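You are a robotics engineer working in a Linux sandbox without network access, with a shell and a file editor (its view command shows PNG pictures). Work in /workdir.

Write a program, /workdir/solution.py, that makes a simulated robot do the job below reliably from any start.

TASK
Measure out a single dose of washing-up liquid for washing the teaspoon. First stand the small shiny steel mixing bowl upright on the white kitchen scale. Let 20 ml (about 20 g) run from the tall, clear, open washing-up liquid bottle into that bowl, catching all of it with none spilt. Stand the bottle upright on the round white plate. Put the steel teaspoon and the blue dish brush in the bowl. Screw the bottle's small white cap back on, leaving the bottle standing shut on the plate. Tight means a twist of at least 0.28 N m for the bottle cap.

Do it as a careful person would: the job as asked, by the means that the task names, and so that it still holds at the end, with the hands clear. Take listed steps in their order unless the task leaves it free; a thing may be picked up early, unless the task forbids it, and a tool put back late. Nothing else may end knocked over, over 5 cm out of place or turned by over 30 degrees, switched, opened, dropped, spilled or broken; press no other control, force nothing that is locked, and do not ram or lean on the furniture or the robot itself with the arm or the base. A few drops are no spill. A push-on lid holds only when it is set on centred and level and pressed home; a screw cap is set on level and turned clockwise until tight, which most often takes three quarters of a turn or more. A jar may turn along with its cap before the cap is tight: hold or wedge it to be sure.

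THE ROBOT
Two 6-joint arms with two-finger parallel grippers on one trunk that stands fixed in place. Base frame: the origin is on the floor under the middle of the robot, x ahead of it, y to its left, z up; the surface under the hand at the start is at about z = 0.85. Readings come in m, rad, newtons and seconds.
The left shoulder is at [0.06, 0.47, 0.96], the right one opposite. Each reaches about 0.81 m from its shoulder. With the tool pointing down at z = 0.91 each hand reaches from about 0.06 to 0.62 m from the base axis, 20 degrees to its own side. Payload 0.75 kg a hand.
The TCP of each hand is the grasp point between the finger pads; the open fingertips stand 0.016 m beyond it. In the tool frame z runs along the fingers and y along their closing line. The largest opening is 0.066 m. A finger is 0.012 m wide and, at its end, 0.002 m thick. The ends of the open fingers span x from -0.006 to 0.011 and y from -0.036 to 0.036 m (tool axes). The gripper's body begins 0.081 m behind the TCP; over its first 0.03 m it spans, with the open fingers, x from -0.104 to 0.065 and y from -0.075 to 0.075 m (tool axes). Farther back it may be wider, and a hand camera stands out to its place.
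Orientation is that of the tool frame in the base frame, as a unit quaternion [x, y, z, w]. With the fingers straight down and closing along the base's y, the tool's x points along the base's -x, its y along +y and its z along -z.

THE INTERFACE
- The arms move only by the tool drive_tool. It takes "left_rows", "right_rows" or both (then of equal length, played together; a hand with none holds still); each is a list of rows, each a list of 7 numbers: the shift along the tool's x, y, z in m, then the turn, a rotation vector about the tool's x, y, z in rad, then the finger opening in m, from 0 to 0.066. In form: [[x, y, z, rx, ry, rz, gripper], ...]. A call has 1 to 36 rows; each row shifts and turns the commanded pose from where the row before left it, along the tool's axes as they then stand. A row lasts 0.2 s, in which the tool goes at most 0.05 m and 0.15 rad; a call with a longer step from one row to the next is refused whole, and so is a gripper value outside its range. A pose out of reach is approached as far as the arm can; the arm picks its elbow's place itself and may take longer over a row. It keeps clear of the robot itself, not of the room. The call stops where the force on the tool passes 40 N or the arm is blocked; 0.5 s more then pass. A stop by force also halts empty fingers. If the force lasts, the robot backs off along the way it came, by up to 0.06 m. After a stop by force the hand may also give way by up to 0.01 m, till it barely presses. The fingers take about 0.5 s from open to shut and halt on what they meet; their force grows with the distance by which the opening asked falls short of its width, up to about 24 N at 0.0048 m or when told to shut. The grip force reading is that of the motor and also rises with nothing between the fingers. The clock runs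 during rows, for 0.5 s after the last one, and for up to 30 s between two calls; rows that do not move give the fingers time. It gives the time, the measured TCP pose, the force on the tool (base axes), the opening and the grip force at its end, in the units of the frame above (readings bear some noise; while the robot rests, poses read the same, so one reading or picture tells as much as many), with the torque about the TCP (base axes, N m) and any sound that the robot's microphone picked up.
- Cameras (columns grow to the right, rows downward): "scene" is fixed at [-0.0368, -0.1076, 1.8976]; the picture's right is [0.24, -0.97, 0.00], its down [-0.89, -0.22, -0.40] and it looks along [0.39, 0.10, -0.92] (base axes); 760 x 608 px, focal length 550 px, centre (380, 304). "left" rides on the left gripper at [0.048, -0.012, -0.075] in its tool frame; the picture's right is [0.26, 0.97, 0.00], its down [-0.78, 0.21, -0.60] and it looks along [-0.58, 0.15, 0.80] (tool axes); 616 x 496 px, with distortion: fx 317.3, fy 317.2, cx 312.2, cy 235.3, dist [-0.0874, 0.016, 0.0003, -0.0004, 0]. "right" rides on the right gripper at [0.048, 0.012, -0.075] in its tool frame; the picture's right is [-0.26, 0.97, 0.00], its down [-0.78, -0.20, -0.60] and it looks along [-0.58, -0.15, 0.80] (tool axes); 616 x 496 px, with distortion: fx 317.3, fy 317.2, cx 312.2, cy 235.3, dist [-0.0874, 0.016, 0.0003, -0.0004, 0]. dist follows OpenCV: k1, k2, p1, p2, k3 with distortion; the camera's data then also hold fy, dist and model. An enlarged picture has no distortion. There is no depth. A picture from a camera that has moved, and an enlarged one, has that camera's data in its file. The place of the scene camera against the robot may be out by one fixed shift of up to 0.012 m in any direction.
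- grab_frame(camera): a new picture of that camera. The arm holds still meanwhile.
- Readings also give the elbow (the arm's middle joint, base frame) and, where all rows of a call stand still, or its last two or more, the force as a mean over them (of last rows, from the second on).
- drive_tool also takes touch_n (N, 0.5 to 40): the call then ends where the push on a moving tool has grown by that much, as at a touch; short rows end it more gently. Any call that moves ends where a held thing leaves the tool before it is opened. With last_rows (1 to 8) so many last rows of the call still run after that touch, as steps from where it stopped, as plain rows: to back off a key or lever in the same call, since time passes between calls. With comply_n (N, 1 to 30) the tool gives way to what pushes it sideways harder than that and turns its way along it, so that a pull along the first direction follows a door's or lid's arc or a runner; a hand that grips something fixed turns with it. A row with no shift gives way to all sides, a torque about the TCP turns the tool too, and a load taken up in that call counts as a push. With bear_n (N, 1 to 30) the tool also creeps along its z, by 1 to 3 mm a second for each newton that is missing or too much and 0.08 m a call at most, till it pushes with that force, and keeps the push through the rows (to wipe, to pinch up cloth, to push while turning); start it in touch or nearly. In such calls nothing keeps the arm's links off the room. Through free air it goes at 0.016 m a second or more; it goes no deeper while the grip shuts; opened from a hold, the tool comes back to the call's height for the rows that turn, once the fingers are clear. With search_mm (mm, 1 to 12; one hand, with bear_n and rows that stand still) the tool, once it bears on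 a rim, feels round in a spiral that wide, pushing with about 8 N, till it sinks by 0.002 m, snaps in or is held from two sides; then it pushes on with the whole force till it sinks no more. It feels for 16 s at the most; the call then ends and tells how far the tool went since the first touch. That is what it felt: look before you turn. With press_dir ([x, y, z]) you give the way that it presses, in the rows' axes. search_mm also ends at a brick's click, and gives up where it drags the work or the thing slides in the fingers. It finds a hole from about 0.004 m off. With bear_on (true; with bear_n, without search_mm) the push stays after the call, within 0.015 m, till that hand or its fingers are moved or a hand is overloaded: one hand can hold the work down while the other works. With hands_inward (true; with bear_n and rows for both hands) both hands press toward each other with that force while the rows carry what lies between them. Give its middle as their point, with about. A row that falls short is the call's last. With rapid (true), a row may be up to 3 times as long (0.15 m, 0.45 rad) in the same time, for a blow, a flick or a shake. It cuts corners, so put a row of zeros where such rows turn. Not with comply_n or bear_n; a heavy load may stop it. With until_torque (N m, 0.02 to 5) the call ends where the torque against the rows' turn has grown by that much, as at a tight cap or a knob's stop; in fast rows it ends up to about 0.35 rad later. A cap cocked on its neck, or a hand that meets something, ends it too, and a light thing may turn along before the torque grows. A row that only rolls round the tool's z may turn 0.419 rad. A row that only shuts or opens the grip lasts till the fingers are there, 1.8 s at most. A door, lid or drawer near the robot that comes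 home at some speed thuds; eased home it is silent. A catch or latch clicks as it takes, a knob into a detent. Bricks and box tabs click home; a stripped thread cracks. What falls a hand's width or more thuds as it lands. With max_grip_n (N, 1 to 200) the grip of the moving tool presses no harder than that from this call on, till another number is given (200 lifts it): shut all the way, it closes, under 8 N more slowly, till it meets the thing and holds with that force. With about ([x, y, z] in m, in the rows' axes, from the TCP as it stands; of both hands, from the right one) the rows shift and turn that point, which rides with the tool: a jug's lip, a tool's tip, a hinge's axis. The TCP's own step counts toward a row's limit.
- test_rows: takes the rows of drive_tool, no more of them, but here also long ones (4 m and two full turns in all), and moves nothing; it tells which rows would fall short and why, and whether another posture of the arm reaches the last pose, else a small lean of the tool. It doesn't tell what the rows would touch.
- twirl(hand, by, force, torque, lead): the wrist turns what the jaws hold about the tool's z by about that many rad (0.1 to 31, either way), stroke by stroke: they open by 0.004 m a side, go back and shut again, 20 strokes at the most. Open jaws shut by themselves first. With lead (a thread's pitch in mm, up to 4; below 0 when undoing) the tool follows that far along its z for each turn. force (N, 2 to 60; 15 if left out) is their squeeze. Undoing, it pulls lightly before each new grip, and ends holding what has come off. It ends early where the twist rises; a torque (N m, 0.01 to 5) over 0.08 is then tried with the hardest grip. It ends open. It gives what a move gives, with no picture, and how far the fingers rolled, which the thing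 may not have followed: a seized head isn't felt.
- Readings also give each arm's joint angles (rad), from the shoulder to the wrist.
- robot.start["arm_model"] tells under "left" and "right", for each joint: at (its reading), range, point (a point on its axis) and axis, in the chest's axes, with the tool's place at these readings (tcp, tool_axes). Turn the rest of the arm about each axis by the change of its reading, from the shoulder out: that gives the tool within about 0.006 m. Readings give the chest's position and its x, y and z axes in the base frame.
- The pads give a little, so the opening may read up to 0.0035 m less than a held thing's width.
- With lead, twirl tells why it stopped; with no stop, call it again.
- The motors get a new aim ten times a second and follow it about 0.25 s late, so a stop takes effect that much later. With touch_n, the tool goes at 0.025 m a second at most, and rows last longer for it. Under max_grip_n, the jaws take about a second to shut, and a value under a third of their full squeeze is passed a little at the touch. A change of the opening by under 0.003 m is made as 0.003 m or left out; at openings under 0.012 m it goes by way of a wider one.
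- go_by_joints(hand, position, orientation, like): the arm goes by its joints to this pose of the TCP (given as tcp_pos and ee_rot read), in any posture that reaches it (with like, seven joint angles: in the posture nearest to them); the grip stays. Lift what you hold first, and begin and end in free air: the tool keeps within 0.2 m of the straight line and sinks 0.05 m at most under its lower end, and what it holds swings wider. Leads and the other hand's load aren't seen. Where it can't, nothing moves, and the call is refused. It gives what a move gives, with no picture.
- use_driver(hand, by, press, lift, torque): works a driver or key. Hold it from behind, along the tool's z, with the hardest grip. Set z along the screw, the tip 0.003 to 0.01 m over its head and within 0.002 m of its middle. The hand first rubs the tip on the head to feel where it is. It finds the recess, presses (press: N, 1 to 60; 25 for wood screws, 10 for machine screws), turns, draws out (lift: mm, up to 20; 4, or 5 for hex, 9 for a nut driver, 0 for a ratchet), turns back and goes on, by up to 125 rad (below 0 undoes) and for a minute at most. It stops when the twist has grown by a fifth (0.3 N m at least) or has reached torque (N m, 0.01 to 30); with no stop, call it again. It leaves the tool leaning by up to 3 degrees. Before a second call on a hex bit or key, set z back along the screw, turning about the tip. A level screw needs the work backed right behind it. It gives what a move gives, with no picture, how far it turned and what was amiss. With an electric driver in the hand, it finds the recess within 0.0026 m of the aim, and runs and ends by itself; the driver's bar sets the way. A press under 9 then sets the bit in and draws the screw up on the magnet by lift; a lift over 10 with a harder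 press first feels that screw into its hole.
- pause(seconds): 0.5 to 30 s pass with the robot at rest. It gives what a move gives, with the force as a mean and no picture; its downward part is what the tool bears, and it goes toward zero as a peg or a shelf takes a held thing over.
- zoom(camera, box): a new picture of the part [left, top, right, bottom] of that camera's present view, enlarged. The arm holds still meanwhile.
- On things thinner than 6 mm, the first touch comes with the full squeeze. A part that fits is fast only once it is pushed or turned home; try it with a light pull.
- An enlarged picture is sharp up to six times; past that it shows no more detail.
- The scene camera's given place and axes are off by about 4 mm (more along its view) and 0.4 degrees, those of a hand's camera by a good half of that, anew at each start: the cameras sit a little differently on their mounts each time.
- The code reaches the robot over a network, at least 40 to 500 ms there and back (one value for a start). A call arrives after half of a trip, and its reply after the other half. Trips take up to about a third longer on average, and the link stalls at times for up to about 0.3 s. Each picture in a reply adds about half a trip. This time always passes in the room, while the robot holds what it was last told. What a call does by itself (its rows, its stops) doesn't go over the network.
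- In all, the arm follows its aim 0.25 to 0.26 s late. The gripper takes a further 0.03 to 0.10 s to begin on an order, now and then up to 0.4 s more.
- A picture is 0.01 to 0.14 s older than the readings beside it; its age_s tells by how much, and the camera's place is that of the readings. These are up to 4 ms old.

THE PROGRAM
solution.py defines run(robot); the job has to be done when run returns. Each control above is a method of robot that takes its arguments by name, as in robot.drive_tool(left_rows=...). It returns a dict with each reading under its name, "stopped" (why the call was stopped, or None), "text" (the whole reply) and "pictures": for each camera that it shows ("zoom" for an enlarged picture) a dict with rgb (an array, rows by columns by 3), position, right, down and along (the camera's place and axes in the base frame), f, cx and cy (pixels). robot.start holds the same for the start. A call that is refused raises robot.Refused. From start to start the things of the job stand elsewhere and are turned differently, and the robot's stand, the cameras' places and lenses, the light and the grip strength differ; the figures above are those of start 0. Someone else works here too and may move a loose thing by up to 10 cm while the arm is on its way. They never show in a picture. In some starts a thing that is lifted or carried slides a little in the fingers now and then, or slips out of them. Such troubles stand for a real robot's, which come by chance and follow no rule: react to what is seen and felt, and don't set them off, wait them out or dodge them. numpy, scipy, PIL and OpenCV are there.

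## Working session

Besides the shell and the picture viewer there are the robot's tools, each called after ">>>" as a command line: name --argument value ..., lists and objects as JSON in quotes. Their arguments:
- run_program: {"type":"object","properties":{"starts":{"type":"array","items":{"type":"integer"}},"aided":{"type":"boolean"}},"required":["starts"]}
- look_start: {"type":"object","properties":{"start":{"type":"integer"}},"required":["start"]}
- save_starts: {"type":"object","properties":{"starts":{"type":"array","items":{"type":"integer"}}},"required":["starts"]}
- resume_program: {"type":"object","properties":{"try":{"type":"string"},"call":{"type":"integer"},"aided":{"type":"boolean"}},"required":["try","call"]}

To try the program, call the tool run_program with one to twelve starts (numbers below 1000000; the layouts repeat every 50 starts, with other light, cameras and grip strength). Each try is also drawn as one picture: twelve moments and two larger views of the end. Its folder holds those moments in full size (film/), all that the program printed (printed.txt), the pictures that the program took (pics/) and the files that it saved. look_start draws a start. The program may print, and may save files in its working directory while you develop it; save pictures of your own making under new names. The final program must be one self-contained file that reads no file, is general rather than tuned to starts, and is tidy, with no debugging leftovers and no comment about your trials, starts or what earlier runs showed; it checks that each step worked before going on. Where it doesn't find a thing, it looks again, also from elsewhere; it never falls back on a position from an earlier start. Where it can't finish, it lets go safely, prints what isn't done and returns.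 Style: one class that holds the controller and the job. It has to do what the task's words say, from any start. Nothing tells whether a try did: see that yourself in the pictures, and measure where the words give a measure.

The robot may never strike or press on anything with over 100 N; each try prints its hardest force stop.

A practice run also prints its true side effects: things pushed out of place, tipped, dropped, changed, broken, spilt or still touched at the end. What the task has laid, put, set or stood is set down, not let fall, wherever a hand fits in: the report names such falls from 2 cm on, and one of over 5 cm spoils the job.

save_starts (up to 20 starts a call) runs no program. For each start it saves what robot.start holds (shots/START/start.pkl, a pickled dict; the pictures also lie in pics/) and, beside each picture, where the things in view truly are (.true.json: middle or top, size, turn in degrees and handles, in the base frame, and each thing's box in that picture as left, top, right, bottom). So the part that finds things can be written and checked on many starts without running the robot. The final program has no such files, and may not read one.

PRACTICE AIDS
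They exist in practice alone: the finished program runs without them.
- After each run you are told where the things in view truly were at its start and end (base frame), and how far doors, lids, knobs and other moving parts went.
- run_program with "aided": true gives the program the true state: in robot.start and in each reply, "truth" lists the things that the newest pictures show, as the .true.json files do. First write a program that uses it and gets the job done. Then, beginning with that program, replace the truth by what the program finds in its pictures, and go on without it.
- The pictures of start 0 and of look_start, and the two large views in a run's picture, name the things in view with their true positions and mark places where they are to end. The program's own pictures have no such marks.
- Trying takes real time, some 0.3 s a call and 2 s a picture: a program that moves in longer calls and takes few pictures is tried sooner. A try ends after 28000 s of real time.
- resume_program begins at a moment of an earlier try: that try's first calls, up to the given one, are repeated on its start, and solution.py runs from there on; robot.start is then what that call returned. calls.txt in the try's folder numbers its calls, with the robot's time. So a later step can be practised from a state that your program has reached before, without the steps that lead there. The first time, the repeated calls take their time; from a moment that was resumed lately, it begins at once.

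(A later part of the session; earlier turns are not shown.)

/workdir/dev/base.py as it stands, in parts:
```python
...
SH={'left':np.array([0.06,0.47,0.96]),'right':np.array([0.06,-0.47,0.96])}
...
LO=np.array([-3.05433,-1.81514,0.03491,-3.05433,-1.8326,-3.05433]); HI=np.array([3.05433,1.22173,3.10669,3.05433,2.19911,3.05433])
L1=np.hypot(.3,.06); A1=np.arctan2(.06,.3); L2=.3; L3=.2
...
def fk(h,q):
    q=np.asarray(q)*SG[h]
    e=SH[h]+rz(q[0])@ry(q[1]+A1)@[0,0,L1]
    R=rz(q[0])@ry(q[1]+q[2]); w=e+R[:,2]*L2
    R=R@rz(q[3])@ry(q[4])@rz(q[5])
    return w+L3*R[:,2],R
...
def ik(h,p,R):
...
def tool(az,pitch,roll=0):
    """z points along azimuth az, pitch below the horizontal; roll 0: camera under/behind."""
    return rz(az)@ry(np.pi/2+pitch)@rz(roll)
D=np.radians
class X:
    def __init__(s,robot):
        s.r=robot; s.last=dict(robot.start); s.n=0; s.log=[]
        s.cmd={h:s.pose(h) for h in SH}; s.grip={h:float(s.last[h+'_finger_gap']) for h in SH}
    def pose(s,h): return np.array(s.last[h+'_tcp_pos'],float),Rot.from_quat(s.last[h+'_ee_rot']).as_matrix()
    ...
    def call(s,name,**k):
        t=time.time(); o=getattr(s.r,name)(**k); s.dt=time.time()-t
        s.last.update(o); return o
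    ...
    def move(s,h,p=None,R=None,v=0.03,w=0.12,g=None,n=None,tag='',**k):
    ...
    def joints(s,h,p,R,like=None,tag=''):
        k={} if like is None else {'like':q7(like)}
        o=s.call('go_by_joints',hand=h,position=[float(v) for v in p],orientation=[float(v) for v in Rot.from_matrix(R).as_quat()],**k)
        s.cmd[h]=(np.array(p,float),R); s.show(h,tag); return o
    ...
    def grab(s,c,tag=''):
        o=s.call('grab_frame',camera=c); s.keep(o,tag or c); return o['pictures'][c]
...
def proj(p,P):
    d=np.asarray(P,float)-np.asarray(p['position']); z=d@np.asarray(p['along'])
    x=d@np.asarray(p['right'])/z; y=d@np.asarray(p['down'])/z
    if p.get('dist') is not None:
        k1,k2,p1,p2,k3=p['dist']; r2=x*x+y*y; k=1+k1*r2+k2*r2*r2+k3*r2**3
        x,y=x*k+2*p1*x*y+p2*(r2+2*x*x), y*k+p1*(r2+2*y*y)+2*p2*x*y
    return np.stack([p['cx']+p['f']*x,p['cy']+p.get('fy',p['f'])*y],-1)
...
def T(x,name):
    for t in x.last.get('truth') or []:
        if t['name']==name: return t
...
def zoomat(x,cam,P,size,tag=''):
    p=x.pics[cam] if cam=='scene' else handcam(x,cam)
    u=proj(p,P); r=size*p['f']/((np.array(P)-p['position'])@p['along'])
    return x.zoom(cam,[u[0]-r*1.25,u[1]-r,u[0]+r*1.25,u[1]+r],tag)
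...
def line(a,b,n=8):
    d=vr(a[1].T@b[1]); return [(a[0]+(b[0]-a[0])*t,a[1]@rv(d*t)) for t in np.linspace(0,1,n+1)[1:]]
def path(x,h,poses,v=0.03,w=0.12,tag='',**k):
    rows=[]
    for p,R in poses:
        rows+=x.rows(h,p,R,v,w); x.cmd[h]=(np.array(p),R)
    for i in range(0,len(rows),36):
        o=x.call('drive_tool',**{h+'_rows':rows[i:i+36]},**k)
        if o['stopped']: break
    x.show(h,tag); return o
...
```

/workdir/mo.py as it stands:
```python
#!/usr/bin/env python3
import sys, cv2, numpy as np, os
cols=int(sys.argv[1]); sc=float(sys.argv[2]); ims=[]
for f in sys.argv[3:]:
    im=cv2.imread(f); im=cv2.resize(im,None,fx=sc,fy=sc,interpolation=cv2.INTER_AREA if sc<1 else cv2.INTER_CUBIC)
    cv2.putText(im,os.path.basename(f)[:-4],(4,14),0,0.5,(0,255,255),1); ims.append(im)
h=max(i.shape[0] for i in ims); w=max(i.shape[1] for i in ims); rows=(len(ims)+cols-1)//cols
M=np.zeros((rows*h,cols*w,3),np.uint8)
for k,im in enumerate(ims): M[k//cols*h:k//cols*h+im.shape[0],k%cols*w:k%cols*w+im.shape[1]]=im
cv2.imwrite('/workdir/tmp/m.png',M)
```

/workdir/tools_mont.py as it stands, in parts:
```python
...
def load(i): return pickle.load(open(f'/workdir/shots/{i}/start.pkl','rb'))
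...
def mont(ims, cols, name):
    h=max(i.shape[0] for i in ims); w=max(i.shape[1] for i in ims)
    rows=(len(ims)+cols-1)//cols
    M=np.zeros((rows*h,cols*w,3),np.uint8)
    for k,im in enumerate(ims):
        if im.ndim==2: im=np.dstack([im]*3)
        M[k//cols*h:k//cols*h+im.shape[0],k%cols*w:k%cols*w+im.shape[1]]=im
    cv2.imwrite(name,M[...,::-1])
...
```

```bash
cd /workdir/runs/006_start22; cut -c1-230 printed.txt | sed -n 1,30p; cat calls.txt | sed -n '28,200p' | awk '{printf "%s:%s%s ", $1,$2,substr($4,1,1)}'; cd pics; ls *.png | tr '\n' ' '; python3 /workdir/mo.py 8 0.33 $(ls *zoom.png | tail -21) $(ls *left.png | tail -11)
```

```text
[array([ 0.6373,  0.0078,  2.3132, -0.4329, -0.7985,  0.3119])]
[29.50 real 2.7] pre0 right p [ 0.4057 -0.1413  1.0535] dp [ 1.6541 -0.7803 -1.5   ] dR [-0.54  0.18 -0.47] F [2.9, 1.1, 6.6] T [-0.29, 0.27, -0.11] gap 0.066 0.1 q [ 0.64  0.01  2.31 -0.43 -0.78  0.3 ] 
[30.70 real 0.8] pre right p [ 0.4137 -0.1285  0.9879] dp [-2.1016 -4.1606 -7.1   ] dR [-1.02  1.12  0.07] F [-8.8, -8.3, 5.3] T [-0.34, 0.15, 0.07] gap 0.066 0.0 q [ 0.65  0.23  2.31 -0.36 -0.96  0.21] 
   settled 2 [ 0.1984  0.6394 -0.6   ] [-0.07 -0.04 -0.07] cmd off [1.6826 3.617  6.8   ]
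   truth {'name': 'washing-up liquid bottle', 'centre': [0.464, -0.058, 0.997], 'yaw': -126.0, 'tilt': 0, 'foot_top_z': [0.85, 1.143]}
[35.40 real 1.5] at right p [ 0.4673 -0.0556  0.9867] dp [-1.4023 -4.0721 -8.3   ] dR [-0.84  0.57 -0.18] F [-10.3, -10.7, 3.7] T [0.19, -0.24, 0.13] gap 0.066 0.0 q [ 0.72  0.43  1.96 -0.31 -0.82  0.21] 
   settled 2 [ 0.2977  0.6279 -1.9   ] [-0.29  0.03 -0.07] cmd off [ 0.4055  2.8931 11.04  ]
   truth {'name': 'washing-up liquid bottle', 'centre': [0.464, -0.058, 0.997], 'yaw': -126.0, 'tilt': 0, 'foot_top_z': [0.85, 1.143]}
[40.50 real 1.2] shut right p [ 0.4693 -0.0506  0.9938] dp [  0.1922  -1.9653 -12.24  ] dR [-1.05  1.07 -0.26] F [-2.8, -4.0, 0.7] T [0.16, -0.17, 0.15] gap 0.0382 24.8 q [ 0.72  0.43  1.94 -0.3  -0.82  0.21] 
   truth {'name': 'washing-up liquid bottle', 'centre': [0.454, -0.052, 0.997], 'yaw': -126.0, 'tilt': 2, 'foot_top_z': [0.85, 1.145]}
[43.00 real 2.5] lift right p [ 0.4698 -0.0499  1.0497] dp [  1.0977   1.6279 -35.3   ] dR [-2.63  2.66  0.22] F [0.9, -0.1, -12.0] T [0.26, -0.21, 0.16] gap 0.0382 25.4 q [ 0.72  0.29  1.88 -0.42 -0.57  0.36] 
   truth {'name': 'washing-up liquid bottle', 'centre': [0.456, -0.052, 1.054], 'yaw': -127.0, 'tilt': 3, 'foot_top_z': [0.905, 1.204]}
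ik [array([ 0.7622,  0.7255,  1.0796, -1.9577,  0.564 ,  2.02  ]), array([ 0.7622,  0.7255,  1.0796,  1.1839, -0.564 , -1.1216])] [array([ 0.7634,  0.8904,  0.8956, -1.9286,  0.5581,  0.4152]), array([ 0.7634,  0.8904,  0.8956,  1
[45.70 real 2.9] upright right p [ 0.6421 -0.0531  1.0571] dp [  0.5332  -1.4316 -17.9   ] dR [-1.17  1.57  0.14] F [-16.3, -16.8, 0.2] T [-0.08, 0.07, 0.36] gap 0.0382 24.6 q [ 0.76  0.74  1.1   1.19 -0.56 -1.13] 
   truth {'name': 'washing-up liquid bottle', 'centre': [0.627, -0.049, 1.063], 'yaw': -168.0, 'tilt': 3, 'foot_top_z': [0.916, 1.211]}
[49.70 real 3.7] 70 right p [ 0.6596 -0.0246  1.0306] dp [  0.1925  -1.592  -16.781 ] dR [-0.09  1.4  -0.1 ] F [-13.2, -12.6, 1.6] T [0.33, 0.06, -0.38] gap 0.0382 24.9 q [ 0.78  0.92  0.86  1.29 -0.56 -2.44] 
   truth {'name': 'washing-up liquid bottle', 'centre': [0.643, -0.018, 1.033], 'yaw': -166.0, 'tilt': 72, 'foot_top_z': [0.965, 1.102]}
[50.90 real 1.1] 76 right p [ 0.6569 -0.0258  0.9917] dp [ -3.6033   1.6027 -10.4956] dR [-0.04  1.27  0.16] F [3.4, 4.3, 4.1] T [0.14, 0.26, 0.32] gap 0.0382 24.6 q [ 0.78  0.95  0.93  1.12 -0.59 -2.36] 
   truth {'name': 'washing-up liquid bottle', 'centre': [0.64, -0.019, 0.994], 'yaw': -165.0, 'tilt': 78, 'foot_top_z': [0.939, 1.049]}
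[52.50 real 0.9] 78 right p [ 0.6584 -0.0281  0.9883] dp [ -2.3844   0.4303 -18.9291] dR [-0.31  1.41  0.31] F [2.5, 2.4, 0.0] T [0.11, -0.28, -0.23] gap 0.0382 24.6 q [ 0.77  0.95  0.93  1.12 -0.59 -2.39] 
   truth {'name': 'washing-up liquid bottle', 'centre': [0.642, -0.021, 0.99], 'yaw': -165.0, 'tilt': 80, 'foot_top_z': [0.941, 1.039]}
[55.50 real 0.9] 80 right p [ 0.6588 -0.0289  0.9857] dp [ -2.2229   0.5867 -26.6001] dR [-1.09  1.86  0.25] F [-1.3, 0.6, -3.1] T [0.16, -0.16, -0.28] gap 0.0382 24.5 q [ 0.77  0.95  0.94  1.13 -0.58 -2.44] 
   truth {'name': 'washing-up liquid bottle', 'centre': [0.642, -0.022, 0.988], 'yaw': -165.0, 'tilt': 82, 'foot_top_z': [0.945, 1.03]}
[58.50 real 0.9] 82 right p [ 0.659  -0.0288  0.9845] dp [ -2.2184   1.4709 -32.9024] dR [-1.33  2.19  0.34] F [-2.2, -0.7, -4.5] T [0.07, -0.21, -0.25] gap 0.0382 24.9 q [ 0.77  0.95  0.94  1.14 -0.58 -2.49] 
   truth {'name': 'washing-up liquid bottle', 'centre': [0.643, -0.022, 0.987], 'yaw': -165.0, 'tilt': 84, 'foot_top_z': [0.95, 1.024]}
[61.80 real 1.1] 84 right p [ 0.6599 -0.0302  0.9851] dp [ -1.4707   0.6817 -37.4298] dR [-1.59  2.66 -0.15] F [-3.7, -2.4, -4.1] T [0.16, 0.09, 0.0] gap 0.0382 25.2 q [ 0.77  0.95  0.93  1.17 -0.58 -2.56] 
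   truth {'name': 'washing-up liquid bottle', 'centre': [0.644, -0.023, 0.988], 'yaw': -165.0, 'tilt': 87, 'foot_top_z': [0.957, 1.019]}
[64.80 real 0.9] 86 right p [ 0.6603 -0.0305  0.9852] dp [ -1.1796   0.8186 -42.476 ] dR [-2.03  2.73 -0.1 ] F [-7.5, -6.0, -6.6] T [0.0, -0.24, -0.28] gap 0.0382 24.9 q [ 0.77  0.95  0.92  1.18 -0.57 -2.61] 
   truth {'name': 'washing-up liquid bottle', 'centre': [0.644, -0.023, 0.988], 'yaw': -165.0, 'tilt': 89, 'foot_top_z': [0.964, 1.013]}
[67.80 real 4.3] 88 right p [ 0.6607 -0.0304  0.9867] dp [ -0.845    1.1809 -46.1349] dR [-2.4   3.28 -0.25] F [-6.5, -4.8, -6.8] T [-0.01, -0.25, -0.27] gap 0.0382 25.1 q [ 0.77  0.95  0.92  1.21 -0.57 -2.68] 
28:25.4g 29:25.6g 30:29.5g 31:30.7d 32:31.8d 33:32.8d 34:32.9g 35:33.1z 36:35.4d 37:36.5d 38:37.5d 39:38.5d 40:38.7g 41:38.9z 42:40.5d 43:40.6g 44:43.0d 45:43.1g 46:45.7d 47:45.8g 48:49.7d 49:49.8g 50:50.9d 51:51.0g 52:51.2g 53:51.4g 54:51.6z 55:52.5d 56:52.6z 57:54.3p 58:54.4z 59:54.6g 60:55.5d 61:55.6z 62:57.3p 63:57.4z 64:57.6g 65:58.5d 66:58.6z 67:60.4p 68:60.5z 69:60.7g 70:61.8d 71:61.9z 72:63.6p 73:63.7z 74:63.9g 75:64.8d 76:64.9z 77:66.6p 78:66.7z 79:66.9g 80:67.8d 81:68.0z 82:69.6p 83:69.8z 84:70.0g 85:71.0d 86:71.1z 87:72.8p 88:73.1z 89:73.2g 90:74.2d 91:74.3z 92:76.0p 93:76.1z 94:76.3g 95:77.2d 96:77.3z 97:79.0p 98:79.1z 99:79.3g 100:80.2d 101:80.3z 102:82.0p 103:82.2z 104:82.3g 033_scene.png 034_scene.png 040_right.png 041_zoom.png 047_right.png 048_zoom.png 050_right.png 053_right.png 055_scene.png 057_scene.png 059_scene.png 060_right.png 061_left.png 062_zoom.png 064_zoom.png 066_zoom.png 067_left.png 069_zoom.png 072_zoom.png 073_left.png 075_zoom.png 077_zoom.png 078_left.png 080_zoom.png 083_zoom.png 084_left.png 086_zoom.png 088_zoom.png 089_left.png 091_zoom.png 094_zoom.png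 095_left.png 097_zoom.png 099_zoom.png 100_left.png 102_zoom.png 105_zoom.png 106_left.png 108_zoom.png 110_zoom.png 111_left.png 113_zoom.png 116_zoom.png 117_left.png 
```

View /workdir/tmp/m.png

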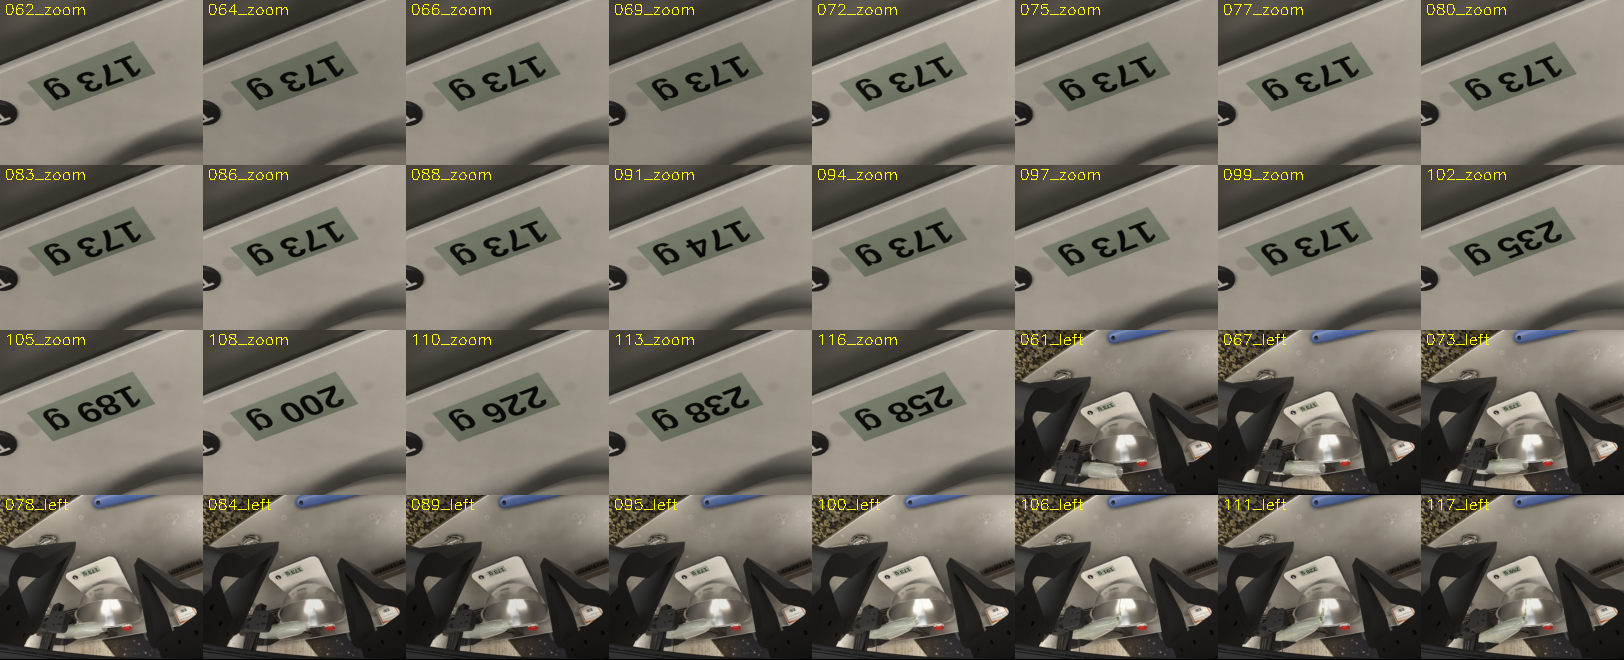

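```bash
cd /workdir
cat > dev/e5.py <<'E'
def run(robot):
    x=X(robot); x.pics=dict(robot.start['pictures']); rng=np.random.default_rng(1)
    pan=np.array(T(x,'kitchen scale pan')['top']); pickle.dump(robot.start,open('start.pkl','wb'))
    x.move('left',[0.15,0.6,1.2]); x.move('right',[0.15,-0.6,1.2])
    for y in (-0.55,-0.2,0.15,0.5):
        P=[pan[0]-0.06,y,0.85]; u=proj(x.pics['scene'],P)
        try: zoomat(x,'scene',P,0.25,'map')
        except robot.Refused as e: print(e)
    log=[]
    for h,n in (('right',44),('left',24)):
        sg=1 if h=='left' else -1; k=0
        while k<n:
            p=np.array([rng.uniform(.3,.58),sg*rng.uniform(.27,.55),rng.uniform(1.03 if h=='right' else 1.09,1.2)])
            R=tool(-sg*rng.uniform(-.3,1.6),D(rng.uniform(10,110)),rng.uniform(-np.pi,np.pi))
            s=ik(h,p,R)
            if not s: continue
            q=s[rng.integers(len(s))]
            if abs(q[4])<0.2 or q[2]>2.5 or min((q-LO).min(),(HI-q).min())<0.1: continue
            cam=p+R@[0.048,0,-0.075]; al=R@[-0.58,0.15*sg,0.8]
            if al[2]>-0.55: continue
            g=cam+al*(0.85-cam[2])/al[2]
            if not(pan[0]-0.2<g[0]<pan[0]+0.08 and -0.55<g[1]<0.5): continue
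            if (p-0.1*R[:,2])[2]<1.08: continue
            q0=x.q(h)
            try: x.joints(h,p,R,q)
            except robot.Refused as e: print(e); continue
            qs=[x.q(h)]; ts=[x.last['time_s']]
            x.call('pause',seconds=1.0); qs.append(x.q(h)); ts.append(x.last['time_s'])
            x.grab(h,h); k+=1
            log.append(dict(h=h,q0=q0,qc=q,qs=qs,ts=ts,F=x.last[h+'_mean force'],T=x.last[h+'_ft_torque']))
        x.joints(h,[0.2,sg*0.6,1.2],tool(0,D(90)))
    pickle.dump(log,open('log.pkl','wb'))
E
cat dev/base.py dev/e5.py > solution.py
```

```text
(no output)
```

>>> run_program --starts '[2,28,30]' --aided true

```text
start 2: the program crashed; ended at 0 s after 1 calls; force stops 0; side effects: none; picture: runs/007_start2/film.png
truly, at the start (base frame, m): steel mixing bowl middle [0.51, 0.38, 0.9], turned -90.0 degrees; kitchen scale pan top [0.568, 0.17, 0.868], turned -90.0 degrees; washing-up liquid bottle middle [0.524, 0.007, 0.997], turned -135.0 degrees; side plate middle [0.403, -0.196, 0.86], turned 19.0 degrees; teaspoon middle [0.337, 0.093, 0.857], turned -48.0 degrees; dish brush middle [0.35, 0.33, 0.87], turned -90.0 degrees; wire brush middle [0.595, 0.519, 0.87], turned -86.0 degrees; faceted glass middle [0.62, -0.51, 0.895], turned -90.0 degrees
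truly, at the end (base frame, m): steel mixing bowl middle [0.51, 0.38, 0.9], turned -90.0 degrees; kitchen scale pan top [0.568, 0.17, 0.868], turned -90.0 degrees; washing-up liquid bottle middle [0.524, 0.007, 0.997], turned -135.0 degrees; side plate middle [0.403, -0.196, 0.86], turned 19.0 degrees; teaspoon middle [0.337, 0.093, 0.857], turned -48.0 degrees; dish brush middle [0.35, 0.33, 0.87], turned -90.0 degrees; wire brush middle [0.595, 0.519, 0.87], turned -86.0 degrees; faceted glass middle [0.62, -0.51, 0.895], turned -90.0 degrees
Traceback (most recent call last):
  File "solution.py", line 162, in run
    x.move('left',[0.15,0.6,1.2]); x.move('right',[0.15,-0.6,1.2])
    ~~~~~~^^^^^^^^^^^^^^^^^^^^^^^
  File "solution.py", line 64, in move
    o=s.call('drive_tool',**{h+'_rows':rows[i:i+36]},**k)
  File "solution.py", line 47, in call
    t=time.time(); o=getattr(s.r,name)(**k); s.dt=time.time()-t
                     ~~~~~~~~~~~~~~~~~^^^^^
Refused: 0.0661 is not a number from 0 to 0.066

start 28: the program ran to its end; ended at 353 s after 214 calls; force stops 0; side effects: none; picture: runs/007_start28/film.png
truly, at the start (base frame, m): steel mixing bowl middle [0.51, 0.38, 0.9], turned -90.0 degrees; kitchen scale pan top [0.568, 0.17, 0.868], turned -90.0 degrees; washing-up liquid bottle middle [0.559, 0.023, 0.997], turned 129.0 degrees; side plate middle [0.389, -0.246, 0.86], turned -153.0 degrees; teaspoon middle [0.358, 0.054, 0.857], turned -68.0 degrees; dish brush middle [0.334, 0.266, 0.87], turned 107.0 degrees; wire brush middle [0.595, 0.519, 0.87], turned -86.0 degrees; faceted glass middle [0.62, -0.51, 0.895], turned -90.0 degrees
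truly, at the end (base frame, m): steel mixing bowl middle [0.51, 0.38, 0.9], turned -90.0 degrees; kitchen scale pan top [0.568, 0.17, 0.868], turned -90.0 degrees; washing-up liquid bottle middle [0.559, 0.023, 0.997], turned 129.0 degrees; side plate middle [0.389, -0.246, 0.86], turned -153.0 degrees; teaspoon middle [0.358, 0.054, 0.857], turned -68.0 degrees; dish brush middle [0.334, 0.266, 0.87], turned 107.0 degrees
truly, parts that move: right hot plate heat dial turns from 210 (shut) to 0 (open) degrees: 210 at the start, 210 to 210 on the way, 210 at the end; left hot plate heat dial turns from 210 (shut) to 0 (open) degrees: 210 at the start, 210 to 210 on the way, 210 at the end; kettle lid turns from 0 (shut) to 82 (open) degrees: -0 at the start, -0 to -0 on the way, -0 at the end; kettle switch turns from 0 (shut) to 14 (open) degrees: 0 at the start, 0 to 0 on the way, 0 at the end; kitchen scale tare button slides from 0 (shut) to 2 (open) mm: -0 at the start, -0 to -0 on the way, -0 at the end
.27] F [9.4, -5.5, 7.1] T [0.15, 0.41, -0.01] gap 0.066 0.1 q [ 0.65 -0.25  1.59 -0.15  1.42  1.88] 
[304.90 real 2.0]  left p [0.3621 0.4011 1.1904] dp [ 0.1335 -0.5344 -2.4327] dR [ 0.71  0.4  -0.03] F [0.6, -1.6, 4.2] T [0.23, 0.02, 0.38] gap 0.066 0.1 q [-0.39 -0.14  1.74  1.22  1.89  0.67] 
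[307.70 real 1.0]  left p [0.4045 0.5103 1.1632] dp [-0.5248 -1.6574 -5.1329] dR [0.2  1.46 0.04] F [-10.3, -8.3, -4.3] T [0.22, 0.05, 0.34] gap 0.066 0.0 q [-0.63  0.13  1.57  1.24  2.01  0.5 ] 
[311.70 real 1.6]  left p [0.4463 0.4345 1.1317] dp [-0.6272  0.1418 -5.624 ] dR [-0.15  0.96  0.38] F [-12.0, 2.0, -6.6] T [-0.04, 0.38, 0.02] gap 0.066 0.1 q [ 0.14  0.26  0.99 -0.1   2.06 -0.98] 
[317.00 real 2.4]  left p [0.4257 0.2879 1.0897] dp [  2.6931  -1.9175 -12.7331] dR [1.1  1.68 0.07] F [13.1, -7.4, 6.4] T [0.14, 0.4, 0.02] gap 0.066 0.1 q [ 0.54 -0.11  1.66 -0.17  1.17  2.84] 
[321.10 real 1.8]  left p [0.3354 0.5066 1.1889] dp [ 4.1951  3.9682 -6.8112] dR [-0.7   1.66  0.  ] F [7.5, 6.4, 3.5] T [0.24, 0.03, 0.36] gap 0.066 0.0 q [-0.83 -0.26  1.88  1.23  1.9   0.58] 
[325.10 real 1.9]  left p [0.3395 0.2988 1.1385] dp [-1.2467  1.4109 -4.36  ] dR [0.35 0.92 0.09] F [-9.4, 6.9, -8.9] T [0.05, 0.26, -0.08] gap 0.066 0.0 q [ 0.55 -0.07  1.38 -0.    1.83  1.31] 
[328.00 real 0.9]  left p [0.3585 0.2942 1.1431] dp [ 3.8231 -1.8473 -9.5061] dR [ 1.03  1.74 -0.03] F [12.4, -5.2, 9.0] T [0.19, 0.29, -0.04] gap 0.066 0.1 q [ 0.38 -0.18  1.53  0.26  1.56  0.88] 
[334.10 real 3.0]  left p [0.4944 0.3499 1.1717] dp [-0.0532 -1.4103 -5.201 ] dR [-0.    0.88  0.05] F [-11.8, 1.7, -8.6] T [-0.18, -0.32, 0.1] gap 0.066 0.0 q [ 0.16  0.13  1.1  -2.89 -1.55 -1.45] 
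[341.40 real 4.8]  left p [0.3965 0.4697 1.1312] dp [  4.7582   1.3632 -14.7245] dR [-0.1   2.19  0.2 ] F [1.8, -1.1, -6.8] T [0.18, -0.36, 0.22] gap 0.066 0.2 q [-0.21 -0.01  1.39  0.37  1.85 -1.04] 
[344.30 real 1.0]  left p [0.4194 0.4537 1.1217] dp [-2.3932  0.6599 -3.9631] dR [-0.09  1.23 -0.21] F [-13.0, 1.1, -8.2] T [-0.03, 0.45, -0.11] gap 0.066 0.1 q [ 0.04  0.04  1.32  0.    1.81 -0.9 ] 
it found no way there; nothing moved
[348.90 real 2.4]  left p [0.4838 0.5382 1.1178] dp [  4.1399   1.5405 -14.2686] dR [-0.17  1.79 -0.56] F [12.9, 6.8, 4.4] T [0.02, 0.31, -0.31] gap 0.066 0.2 q [-0.48 -0.08  1.71  0.82  1.16  1.82] 
[353.20 real 2.3]  left p [0.2038 0.6026 1.1936] dp [ 3.8  2.6 -6.4] dR [-0.92  0.69  0.23] F [3.1, 2.0, -4.5] T [0.23, -0.36, 0.0] gap 0.066 0.0 q [-0.75 -0.42  1.52  0.    2.06 -0.74]

start 30: the program ran to its end; ended at 360 s after 212 calls; force stops 0; side effects: none; picture: runs/007_start30/film.png
truly, at the start (base frame, m): steel mixing bowl middle [0.51, 0.38, 0.9], turned -90.0 degrees; kitchen scale pan top [0.568, 0.17, 0.868], turned -90.0 degrees; washing-up liquid bottle middle [0.562, 0.009, 0.997], turned -107.0 degrees; side plate middle [0.392, -0.187, 0.86], turned -175.0 degrees; teaspoon middle [0.425, 0.022, 0.857], turned -158.0 degrees; dish brush middle [0.356, 0.364, 0.87], turned 85.0 degrees; wire brush middle [0.595, 0.519, 0.87], turned -86.0 degrees; faceted glass middle [0.62, -0.51, 0.895], turned -90.0 degrees
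truly, at the end (base frame, m): steel mixing bowl middle [0.51, 0.38, 0.9], turned -90.0 degrees; kitchen scale pan top [0.568, 0.17, 0.868], turned -90.0 degrees; washing-up liquid bottle middle [0.562, 0.009, 0.997], turned -107.0 degrees; side plate middle [0.392, -0.187, 0.86], turned -175.0 degrees; teaspoon middle [0.425, 0.022, 0.857], turned -158.0 degrees; dish brush middle [0.356, 0.364, 0.87], turned 85.0 degrees
truly, parts that move: right hot plate heat dial turns from 210 (shut) to 0 (open) degrees: 210 at the start, 210 to 210 on the way, 210 at the end; left hot plate heat dial turns from 210 (shut) to 0 (open) degrees: 210 at the start, 210 to 210 on the way, 210 at the end; kettle lid turns from 0 (shut) to 82 (open) degrees: -0 at the start, -0 to -0 on the way, -0 at the end; kettle switch turns from 0 (shut) to 14 (open) degrees: 0 at the start, 0 to 0 on the way, 0 at the end; kitchen scale tare button slides from 0 (shut) to 2 (open) mm: -0 at the start, -0 to -0 on the way, -0 at the end
2.7065 -10.0691] dR [0.87 1.58 0.19] F [10.7, -7.9, 10.4] T [0.19, 0.43, 0.0] gap 0.066 0.1 q [ 0.65 -0.25  1.6  -0.15  1.42  1.9 ] 
[309.10 real 1.9]  left p [0.3622 0.401  1.1915] dp [ 0.2335 -0.6344 -1.3327] dR [0.85 0.2  0.06] F [2.3, -1.7, 5.0] T [0.23, -0.01, 0.43] gap 0.066 0.1 q [-0.39 -0.14  1.74  1.22  1.88  0.67] 
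[312.00 real 1.0]  left p [0.405  0.5099 1.1632] dp [-0.0248 -2.0574 -5.1329] dR [0.31 1.22 0.25] F [-12.2, -9.9, -5.8] T [0.25, 0.05, 0.41] gap 0.066 0.0 q [-0.63  0.13  1.58  1.24  2.01  0.5 ] 
[316.10 real 1.5]  left p [0.4466 0.4347 1.1331] dp [-0.3272  0.3418 -4.224 ] dR [-0.1   0.81  0.47] F [-20.5, 2.8, -15.2] T [-0.16, -0.36, -0.05] gap 0.066 0.1 q [ 0.13  0.27  0.98 -0.1   2.06 -0.98] 
[321.50 real 2.4]  left p [0.4262 0.2888 1.0893] dp [  3.1931  -1.0175 -13.1331] dR [0.85 1.76 0.22] F [13.2, -7.5, 7.9] T [0.22, 0.4, 0.05] gap 0.066 0.0 q [ 0.53 -0.11  1.67 -0.17  1.17  2.84] 
[325.80 real 1.7]  left p [0.3364 0.507  1.1887] dp [ 5.1951  4.3682 -7.0112] dR [-0.38  1.67  0.34] F [11.2, 9.2, 4.0] T [0.23, 0.06, 0.46] gap 0.066 0.0 q [-0.83 -0.26  1.88  1.23  1.89  0.59] 
[329.90 real 1.9]  left p [0.3389 0.2991 1.1386] dp [-1.8467  1.7109 -4.26  ] dR [ 0.31  1.03 -0.06] F [-12.2, 7.2, -8.7] T [0.14, 0.46, -0.09] gap 0.066 0.1 q [ 0.55 -0.07  1.39  0.    1.83  1.3 ] 
[332.90 real 1.1]  left p [0.3587 0.2942 1.1428] dp [ 4.0231 -1.8473 -9.8061] dR [ 1.38  1.82 -0.05] F [12.9, -6.2, 10.3] T [0.26, 0.34, -0.09] gap 0.066 0.0 q [ 0.38 -0.18  1.53  0.26  1.56  0.88] 
[339.00 real 3.0]  left p [0.4937 0.3493 1.1711] dp [-0.7532 -2.0103 -5.801 ] dR [-0.45  0.81  0.14] F [-16.6, 2.0, -14.7] T [-0.21, -0.4, 0.1] gap 0.066 0.0 q [ 0.16  0.12  1.11 -2.88 -1.55 -1.45] 
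[345.60 real 3.9]  left p [0.3911 0.4681 1.1419] dp [-0.6418 -0.2368 -4.0245] dR [0.3  0.68 0.22] F [-10.7, -4.0, -9.1] T [0.15, -0.39, 0.23] gap 0.066 0.1 q [-0.2  -0.04  1.39  0.36  1.86 -1.04] 
[348.60 real 1.3]  left p [0.4185 0.4537 1.1213] dp [-3.2932  0.6599 -4.3631] dR [-0.2   1.03  0.15] F [-15.5, 0.9, -8.7] T [-0.05, 0.47, -0.05] gap 0.066 0.0 q [ 0.04  0.04  1.32  0.    1.8  -0.89] 
[354.30 real 3.8]  left p [0.4439 0.5431 1.1661] dp [ 4.6919  2.3168 -8.3065] dR [-0.94  1.27 -0.02] F [12.3, 4.1, 4.3] T [-0.01, -0.21, 0.38] gap 0.066 0.1 q [-0.5  -0.43  2.07 -2.05 -0.73 -1.4 ] 
[360.20 real 2.7]  left p [0.1994 0.6002 1.197 ] dp [-0.6  0.2 -3. ] dR [-0.23  0.34 -0.46] F [-5.6, -6.9, -13.8] T [0.33, -0.26, 0.02] gap 0.066 0.0 q [-0.75 -0.44  1.52 -0.    2.06 -0.76]
```

```bash
cd /workdir; sed -i "s/s.grip={h:float(s.last\[h+'_finger_gap'\]) for h in SH}/s.grip={h:(0. if s.last[h+'_grasp_force']>8 else min(0.066,float(s.last[h+'_finger_gap']))) for h in SH}/" dev/base.py
cat > tmp/a1.py <<'E'
import sys; sys.path.insert(0,'/workdir/dev'); sys.path.insert(0,'/workdir')
from base import *
W=1500;H=600; im=np.full((H*1,W,3),255,np.uint8)
for d,col in (('007_start28',(0,0,255)),('007_start30',(255,0,0))):
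    log=pickle.load(open(f'/workdir/runs/{d}/log.pkl','rb'))
    for h in ('right','left'):
        L=[l for l in log if l['h']==h]
        e=np.array([l['qs'][1]-l['qc'] for l in L]); e0=np.array([l['qs'][0]-l['qc'] for l in L]); mv=np.array([l['qc']-l['q0'] for l in L])
        print(d,h)
        for j in range(6):
            up=mv[:,j]>0.05; dn=mv[:,j]<-0.05
            print('  j',j+1,'moved+ : %.1f+-%.1f (at once %.1f)   moved- : %.1f+-%.1f (at once %.1f) mrad'%(1e3*e[up,j].mean(),1e3*e[up,j].std(),1e3*e0[up,j].mean(),1e3*e[dn,j].mean(),1e3*e[dn,j].std(),1e3*e0[dn,j].mean()))
            if h=='right':
              for l,ee,m in zip(L,e,mv):
                r=np.linalg.norm((fk(h,l['qc'])[0]-SH[h])[:2])
                cv2.circle(im,(int(j*250+10+(r-0.2)*550),int(300-ee[j]*6000)),3,col,-1 if m[j]>0 else 1)
for j in range(6): cv2.line(im,(j*250,0),(j*250,H),(0,0,0))
for k in range(-4,5): cv2.line(im,(0,300+k*60),(W,300+k*60),(200,200,200) if k else (0,0,0))
cv2.imwrite('/workdir/tmp/m.png',im)
E
python3 tmp/a1.py
```

```text
007_start28 right
  j 1 moved+ : -1.4+-2.1 (at once -1.8)   moved- : 0.7+-1.6 (at once 1.7) mrad
  j 2 moved+ : 8.4+-5.3 (at once 6.9)   moved- : 25.6+-7.6 (at once 26.4) mrad
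  j 3 moved+ : -0.1+-4.9 (at once -1.4)   moved- : 10.0+-5.9 (at once 12.8) mrad
  j 4 moved+ : -1.5+-2.8 (at once -3.6)   moved- : 2.2+-3.6 (at once 3.2) mrad
  j 5 moved+ : -2.6+-3.7 (at once -4.3)   moved- : 3.8+-2.3 (at once 4.7) mrad
  j 6 moved+ : -4.0+-2.8 (at once -5.3)   moved- : 2.1+-3.9 (at once 3.1) mrad
007_start28 left
  j 1 moved+ : -1.0+-1.7 (at once -1.6)   moved- : 2.9+-1.5 (at once 4.1) mrad
  j 2 moved+ : 4.3+-2.8 (at once 3.7)   moved- : 25.7+-9.4 (at once 26.1) mrad
  j 3 moved+ : 1.2+-5.1 (at once 0.2)   moved- : 9.1+-2.8 (at once 11.5) mrad
  j 4 moved+ : -6.0+-2.8 (at once -7.4)   moved- : 0.5+-2.6 (at once 1.5) mrad
  j 5 moved+ : -3.9+-2.4 (at once -4.9)   moved- : 3.7+-4.0 (at once 5.1) mrad
  j 6 moved+ : -4.1+-3.4 (at once -4.3)   moved- : 4.0+-2.2 (at once 5.2) mrad
007_start30 right
  j 1 moved+ : -2.0+-2.1 (at once -2.8)   moved- : 2.5+-2.2 (at once 3.3) mrad
  j 2 moved+ : 4.4+-6.0 (at once 3.2)   moved- : 27.6+-8.8 (at once 28.8) mrad
  j 3 moved+ : 1.0+-4.4 (at once -0.3)   moved- : 12.6+-5.2 (at once 14.8) mrad
  j 4 moved+ : -5.0+-7.6 (at once -6.8)   moved- : 1.1+-3.2 (at once 1.9) mrad
  j 5 moved+ : -3.5+-3.8 (at once -5.0)   moved- : 2.8+-3.1 (at once 3.9) mrad
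  j 6 moved+ : -3.4+-3.9 (at once -4.5)   moved- : 3.4+-7.5 (at once 4.3) mrad
007_start30 left
  j 1 moved+ : -2.5+-1.2 (at once -3.1)   moved- : 2.6+-2.1 (at once 4.0) mrad
  j 2 moved+ : 2.2+-2.5 (at once 0.2)   moved- : 23.2+-13.9 (at once 24.0) mrad
  j 3 moved+ : 0.1+-4.1 (at once -1.3)   moved- : 11.4+-4.5 (at once 13.7) mrad
  j 4 moved+ : -6.9+-3.2 (at once -9.2)   moved- : 2.6+-2.7 (at once 3.7) mrad
  j 5 moved+ : -4.9+-2.4 (at once -6.5)   moved- : 3.1+-4.2 (at once 4.6) mrad
  j 6 moved+ : -1.1+-1.9 (at once -2.6)   moved- : 2.7+-2.8 (at once 3.5) mrad
```

View /workdir/tmp/m.png

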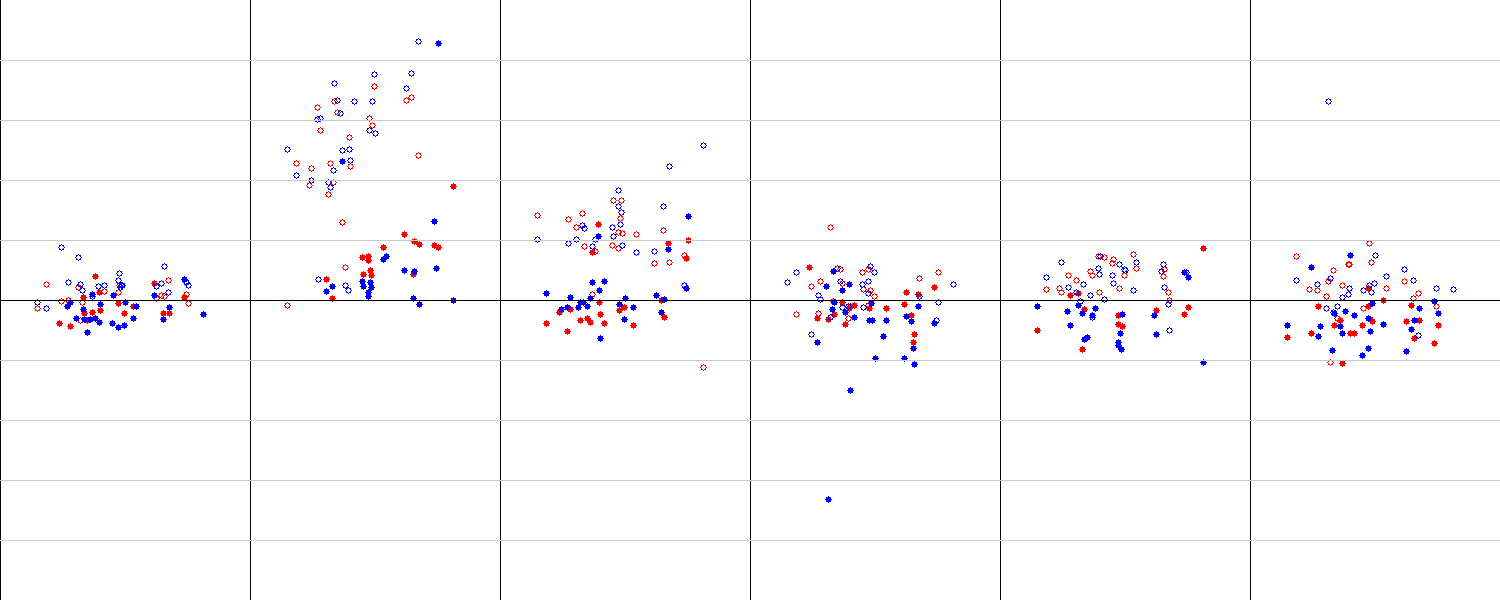

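```bash
cd /workdir; cat > tmp/a2.py <<'E'
import sys,glob; sys.path.insert(0,'/workdir/dev'); sys.path.insert(0,'/workdir')
from base import *
from tools_mont import mont
def pic(f): return list(pickle.load(open(f,'rb'))['pictures'].values())[0]
X1,Y1,RES=0.78,0.72,0.001
GX,GY=np.meshgrid(X1-np.arange(500)*RES,Y1-np.arange(1400)*RES,indexing='ij')
G=np.stack([GX,GY,np.full_like(GX,0.85)],-1)
def rect(p,G=G):
    uv=proj(p,G).astype(np.float32); d=(G-p['position'])@p['along']; r=np.linalg.norm(G-p['position'],axis=-1)
    ok=(uv[...,0]>1)&(uv[...,1]>1)&(uv[...,0]<p['rgb'].shape[1]-2)&(uv[...,1]<p['rgb'].shape[0]-2)&(d>0.55*r)
    return cv2.remap(p['rgb'],uv[...,0],uv[...,1],cv2.INTER_LINEAR)*ok[...,None].astype(np.uint8),ok
def hp(im,ok):
    g=np.log(im.astype(np.float32).mean(-1)+8); w=ok.astype(np.float32)
    b=lambda a,s: cv2.GaussianBlur(a*w,(0,0),s)/np.maximum(cv2.GaussianBlur(w,(0,0),s),1e-3)
    return (b(g,1.0)-b(g,4))*w
def mapof(d):
    M=np.zeros(G.shape,np.uint8); OK=np.zeros(G.shape[:2],bool)
    for f in sorted(glob.glob(d+'/*map.pkl')):
        im,ok=rect(pic(f)); n=ok&~OK; M[n]=im[n]; OK|=ok
    return M,OK
if __name__=='__main__':
    d='/workdir/runs/007_start28'; M,OK=mapof(d); v=lambda h:np.clip(128+h*3000,0,255).astype(np.uint8)
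    ims=[M,v(hp(M,OK))]
    fs=sorted(glob.glob(d+'/*right.pkl'))
    im,ok=rect(pic(fs[3])); ims.append(v(hp(im,ok)))
    mont(ims,1,'/workdir/tmp/m.png')
E
python3 tmp/a2.py
```

```text
(no output)
```

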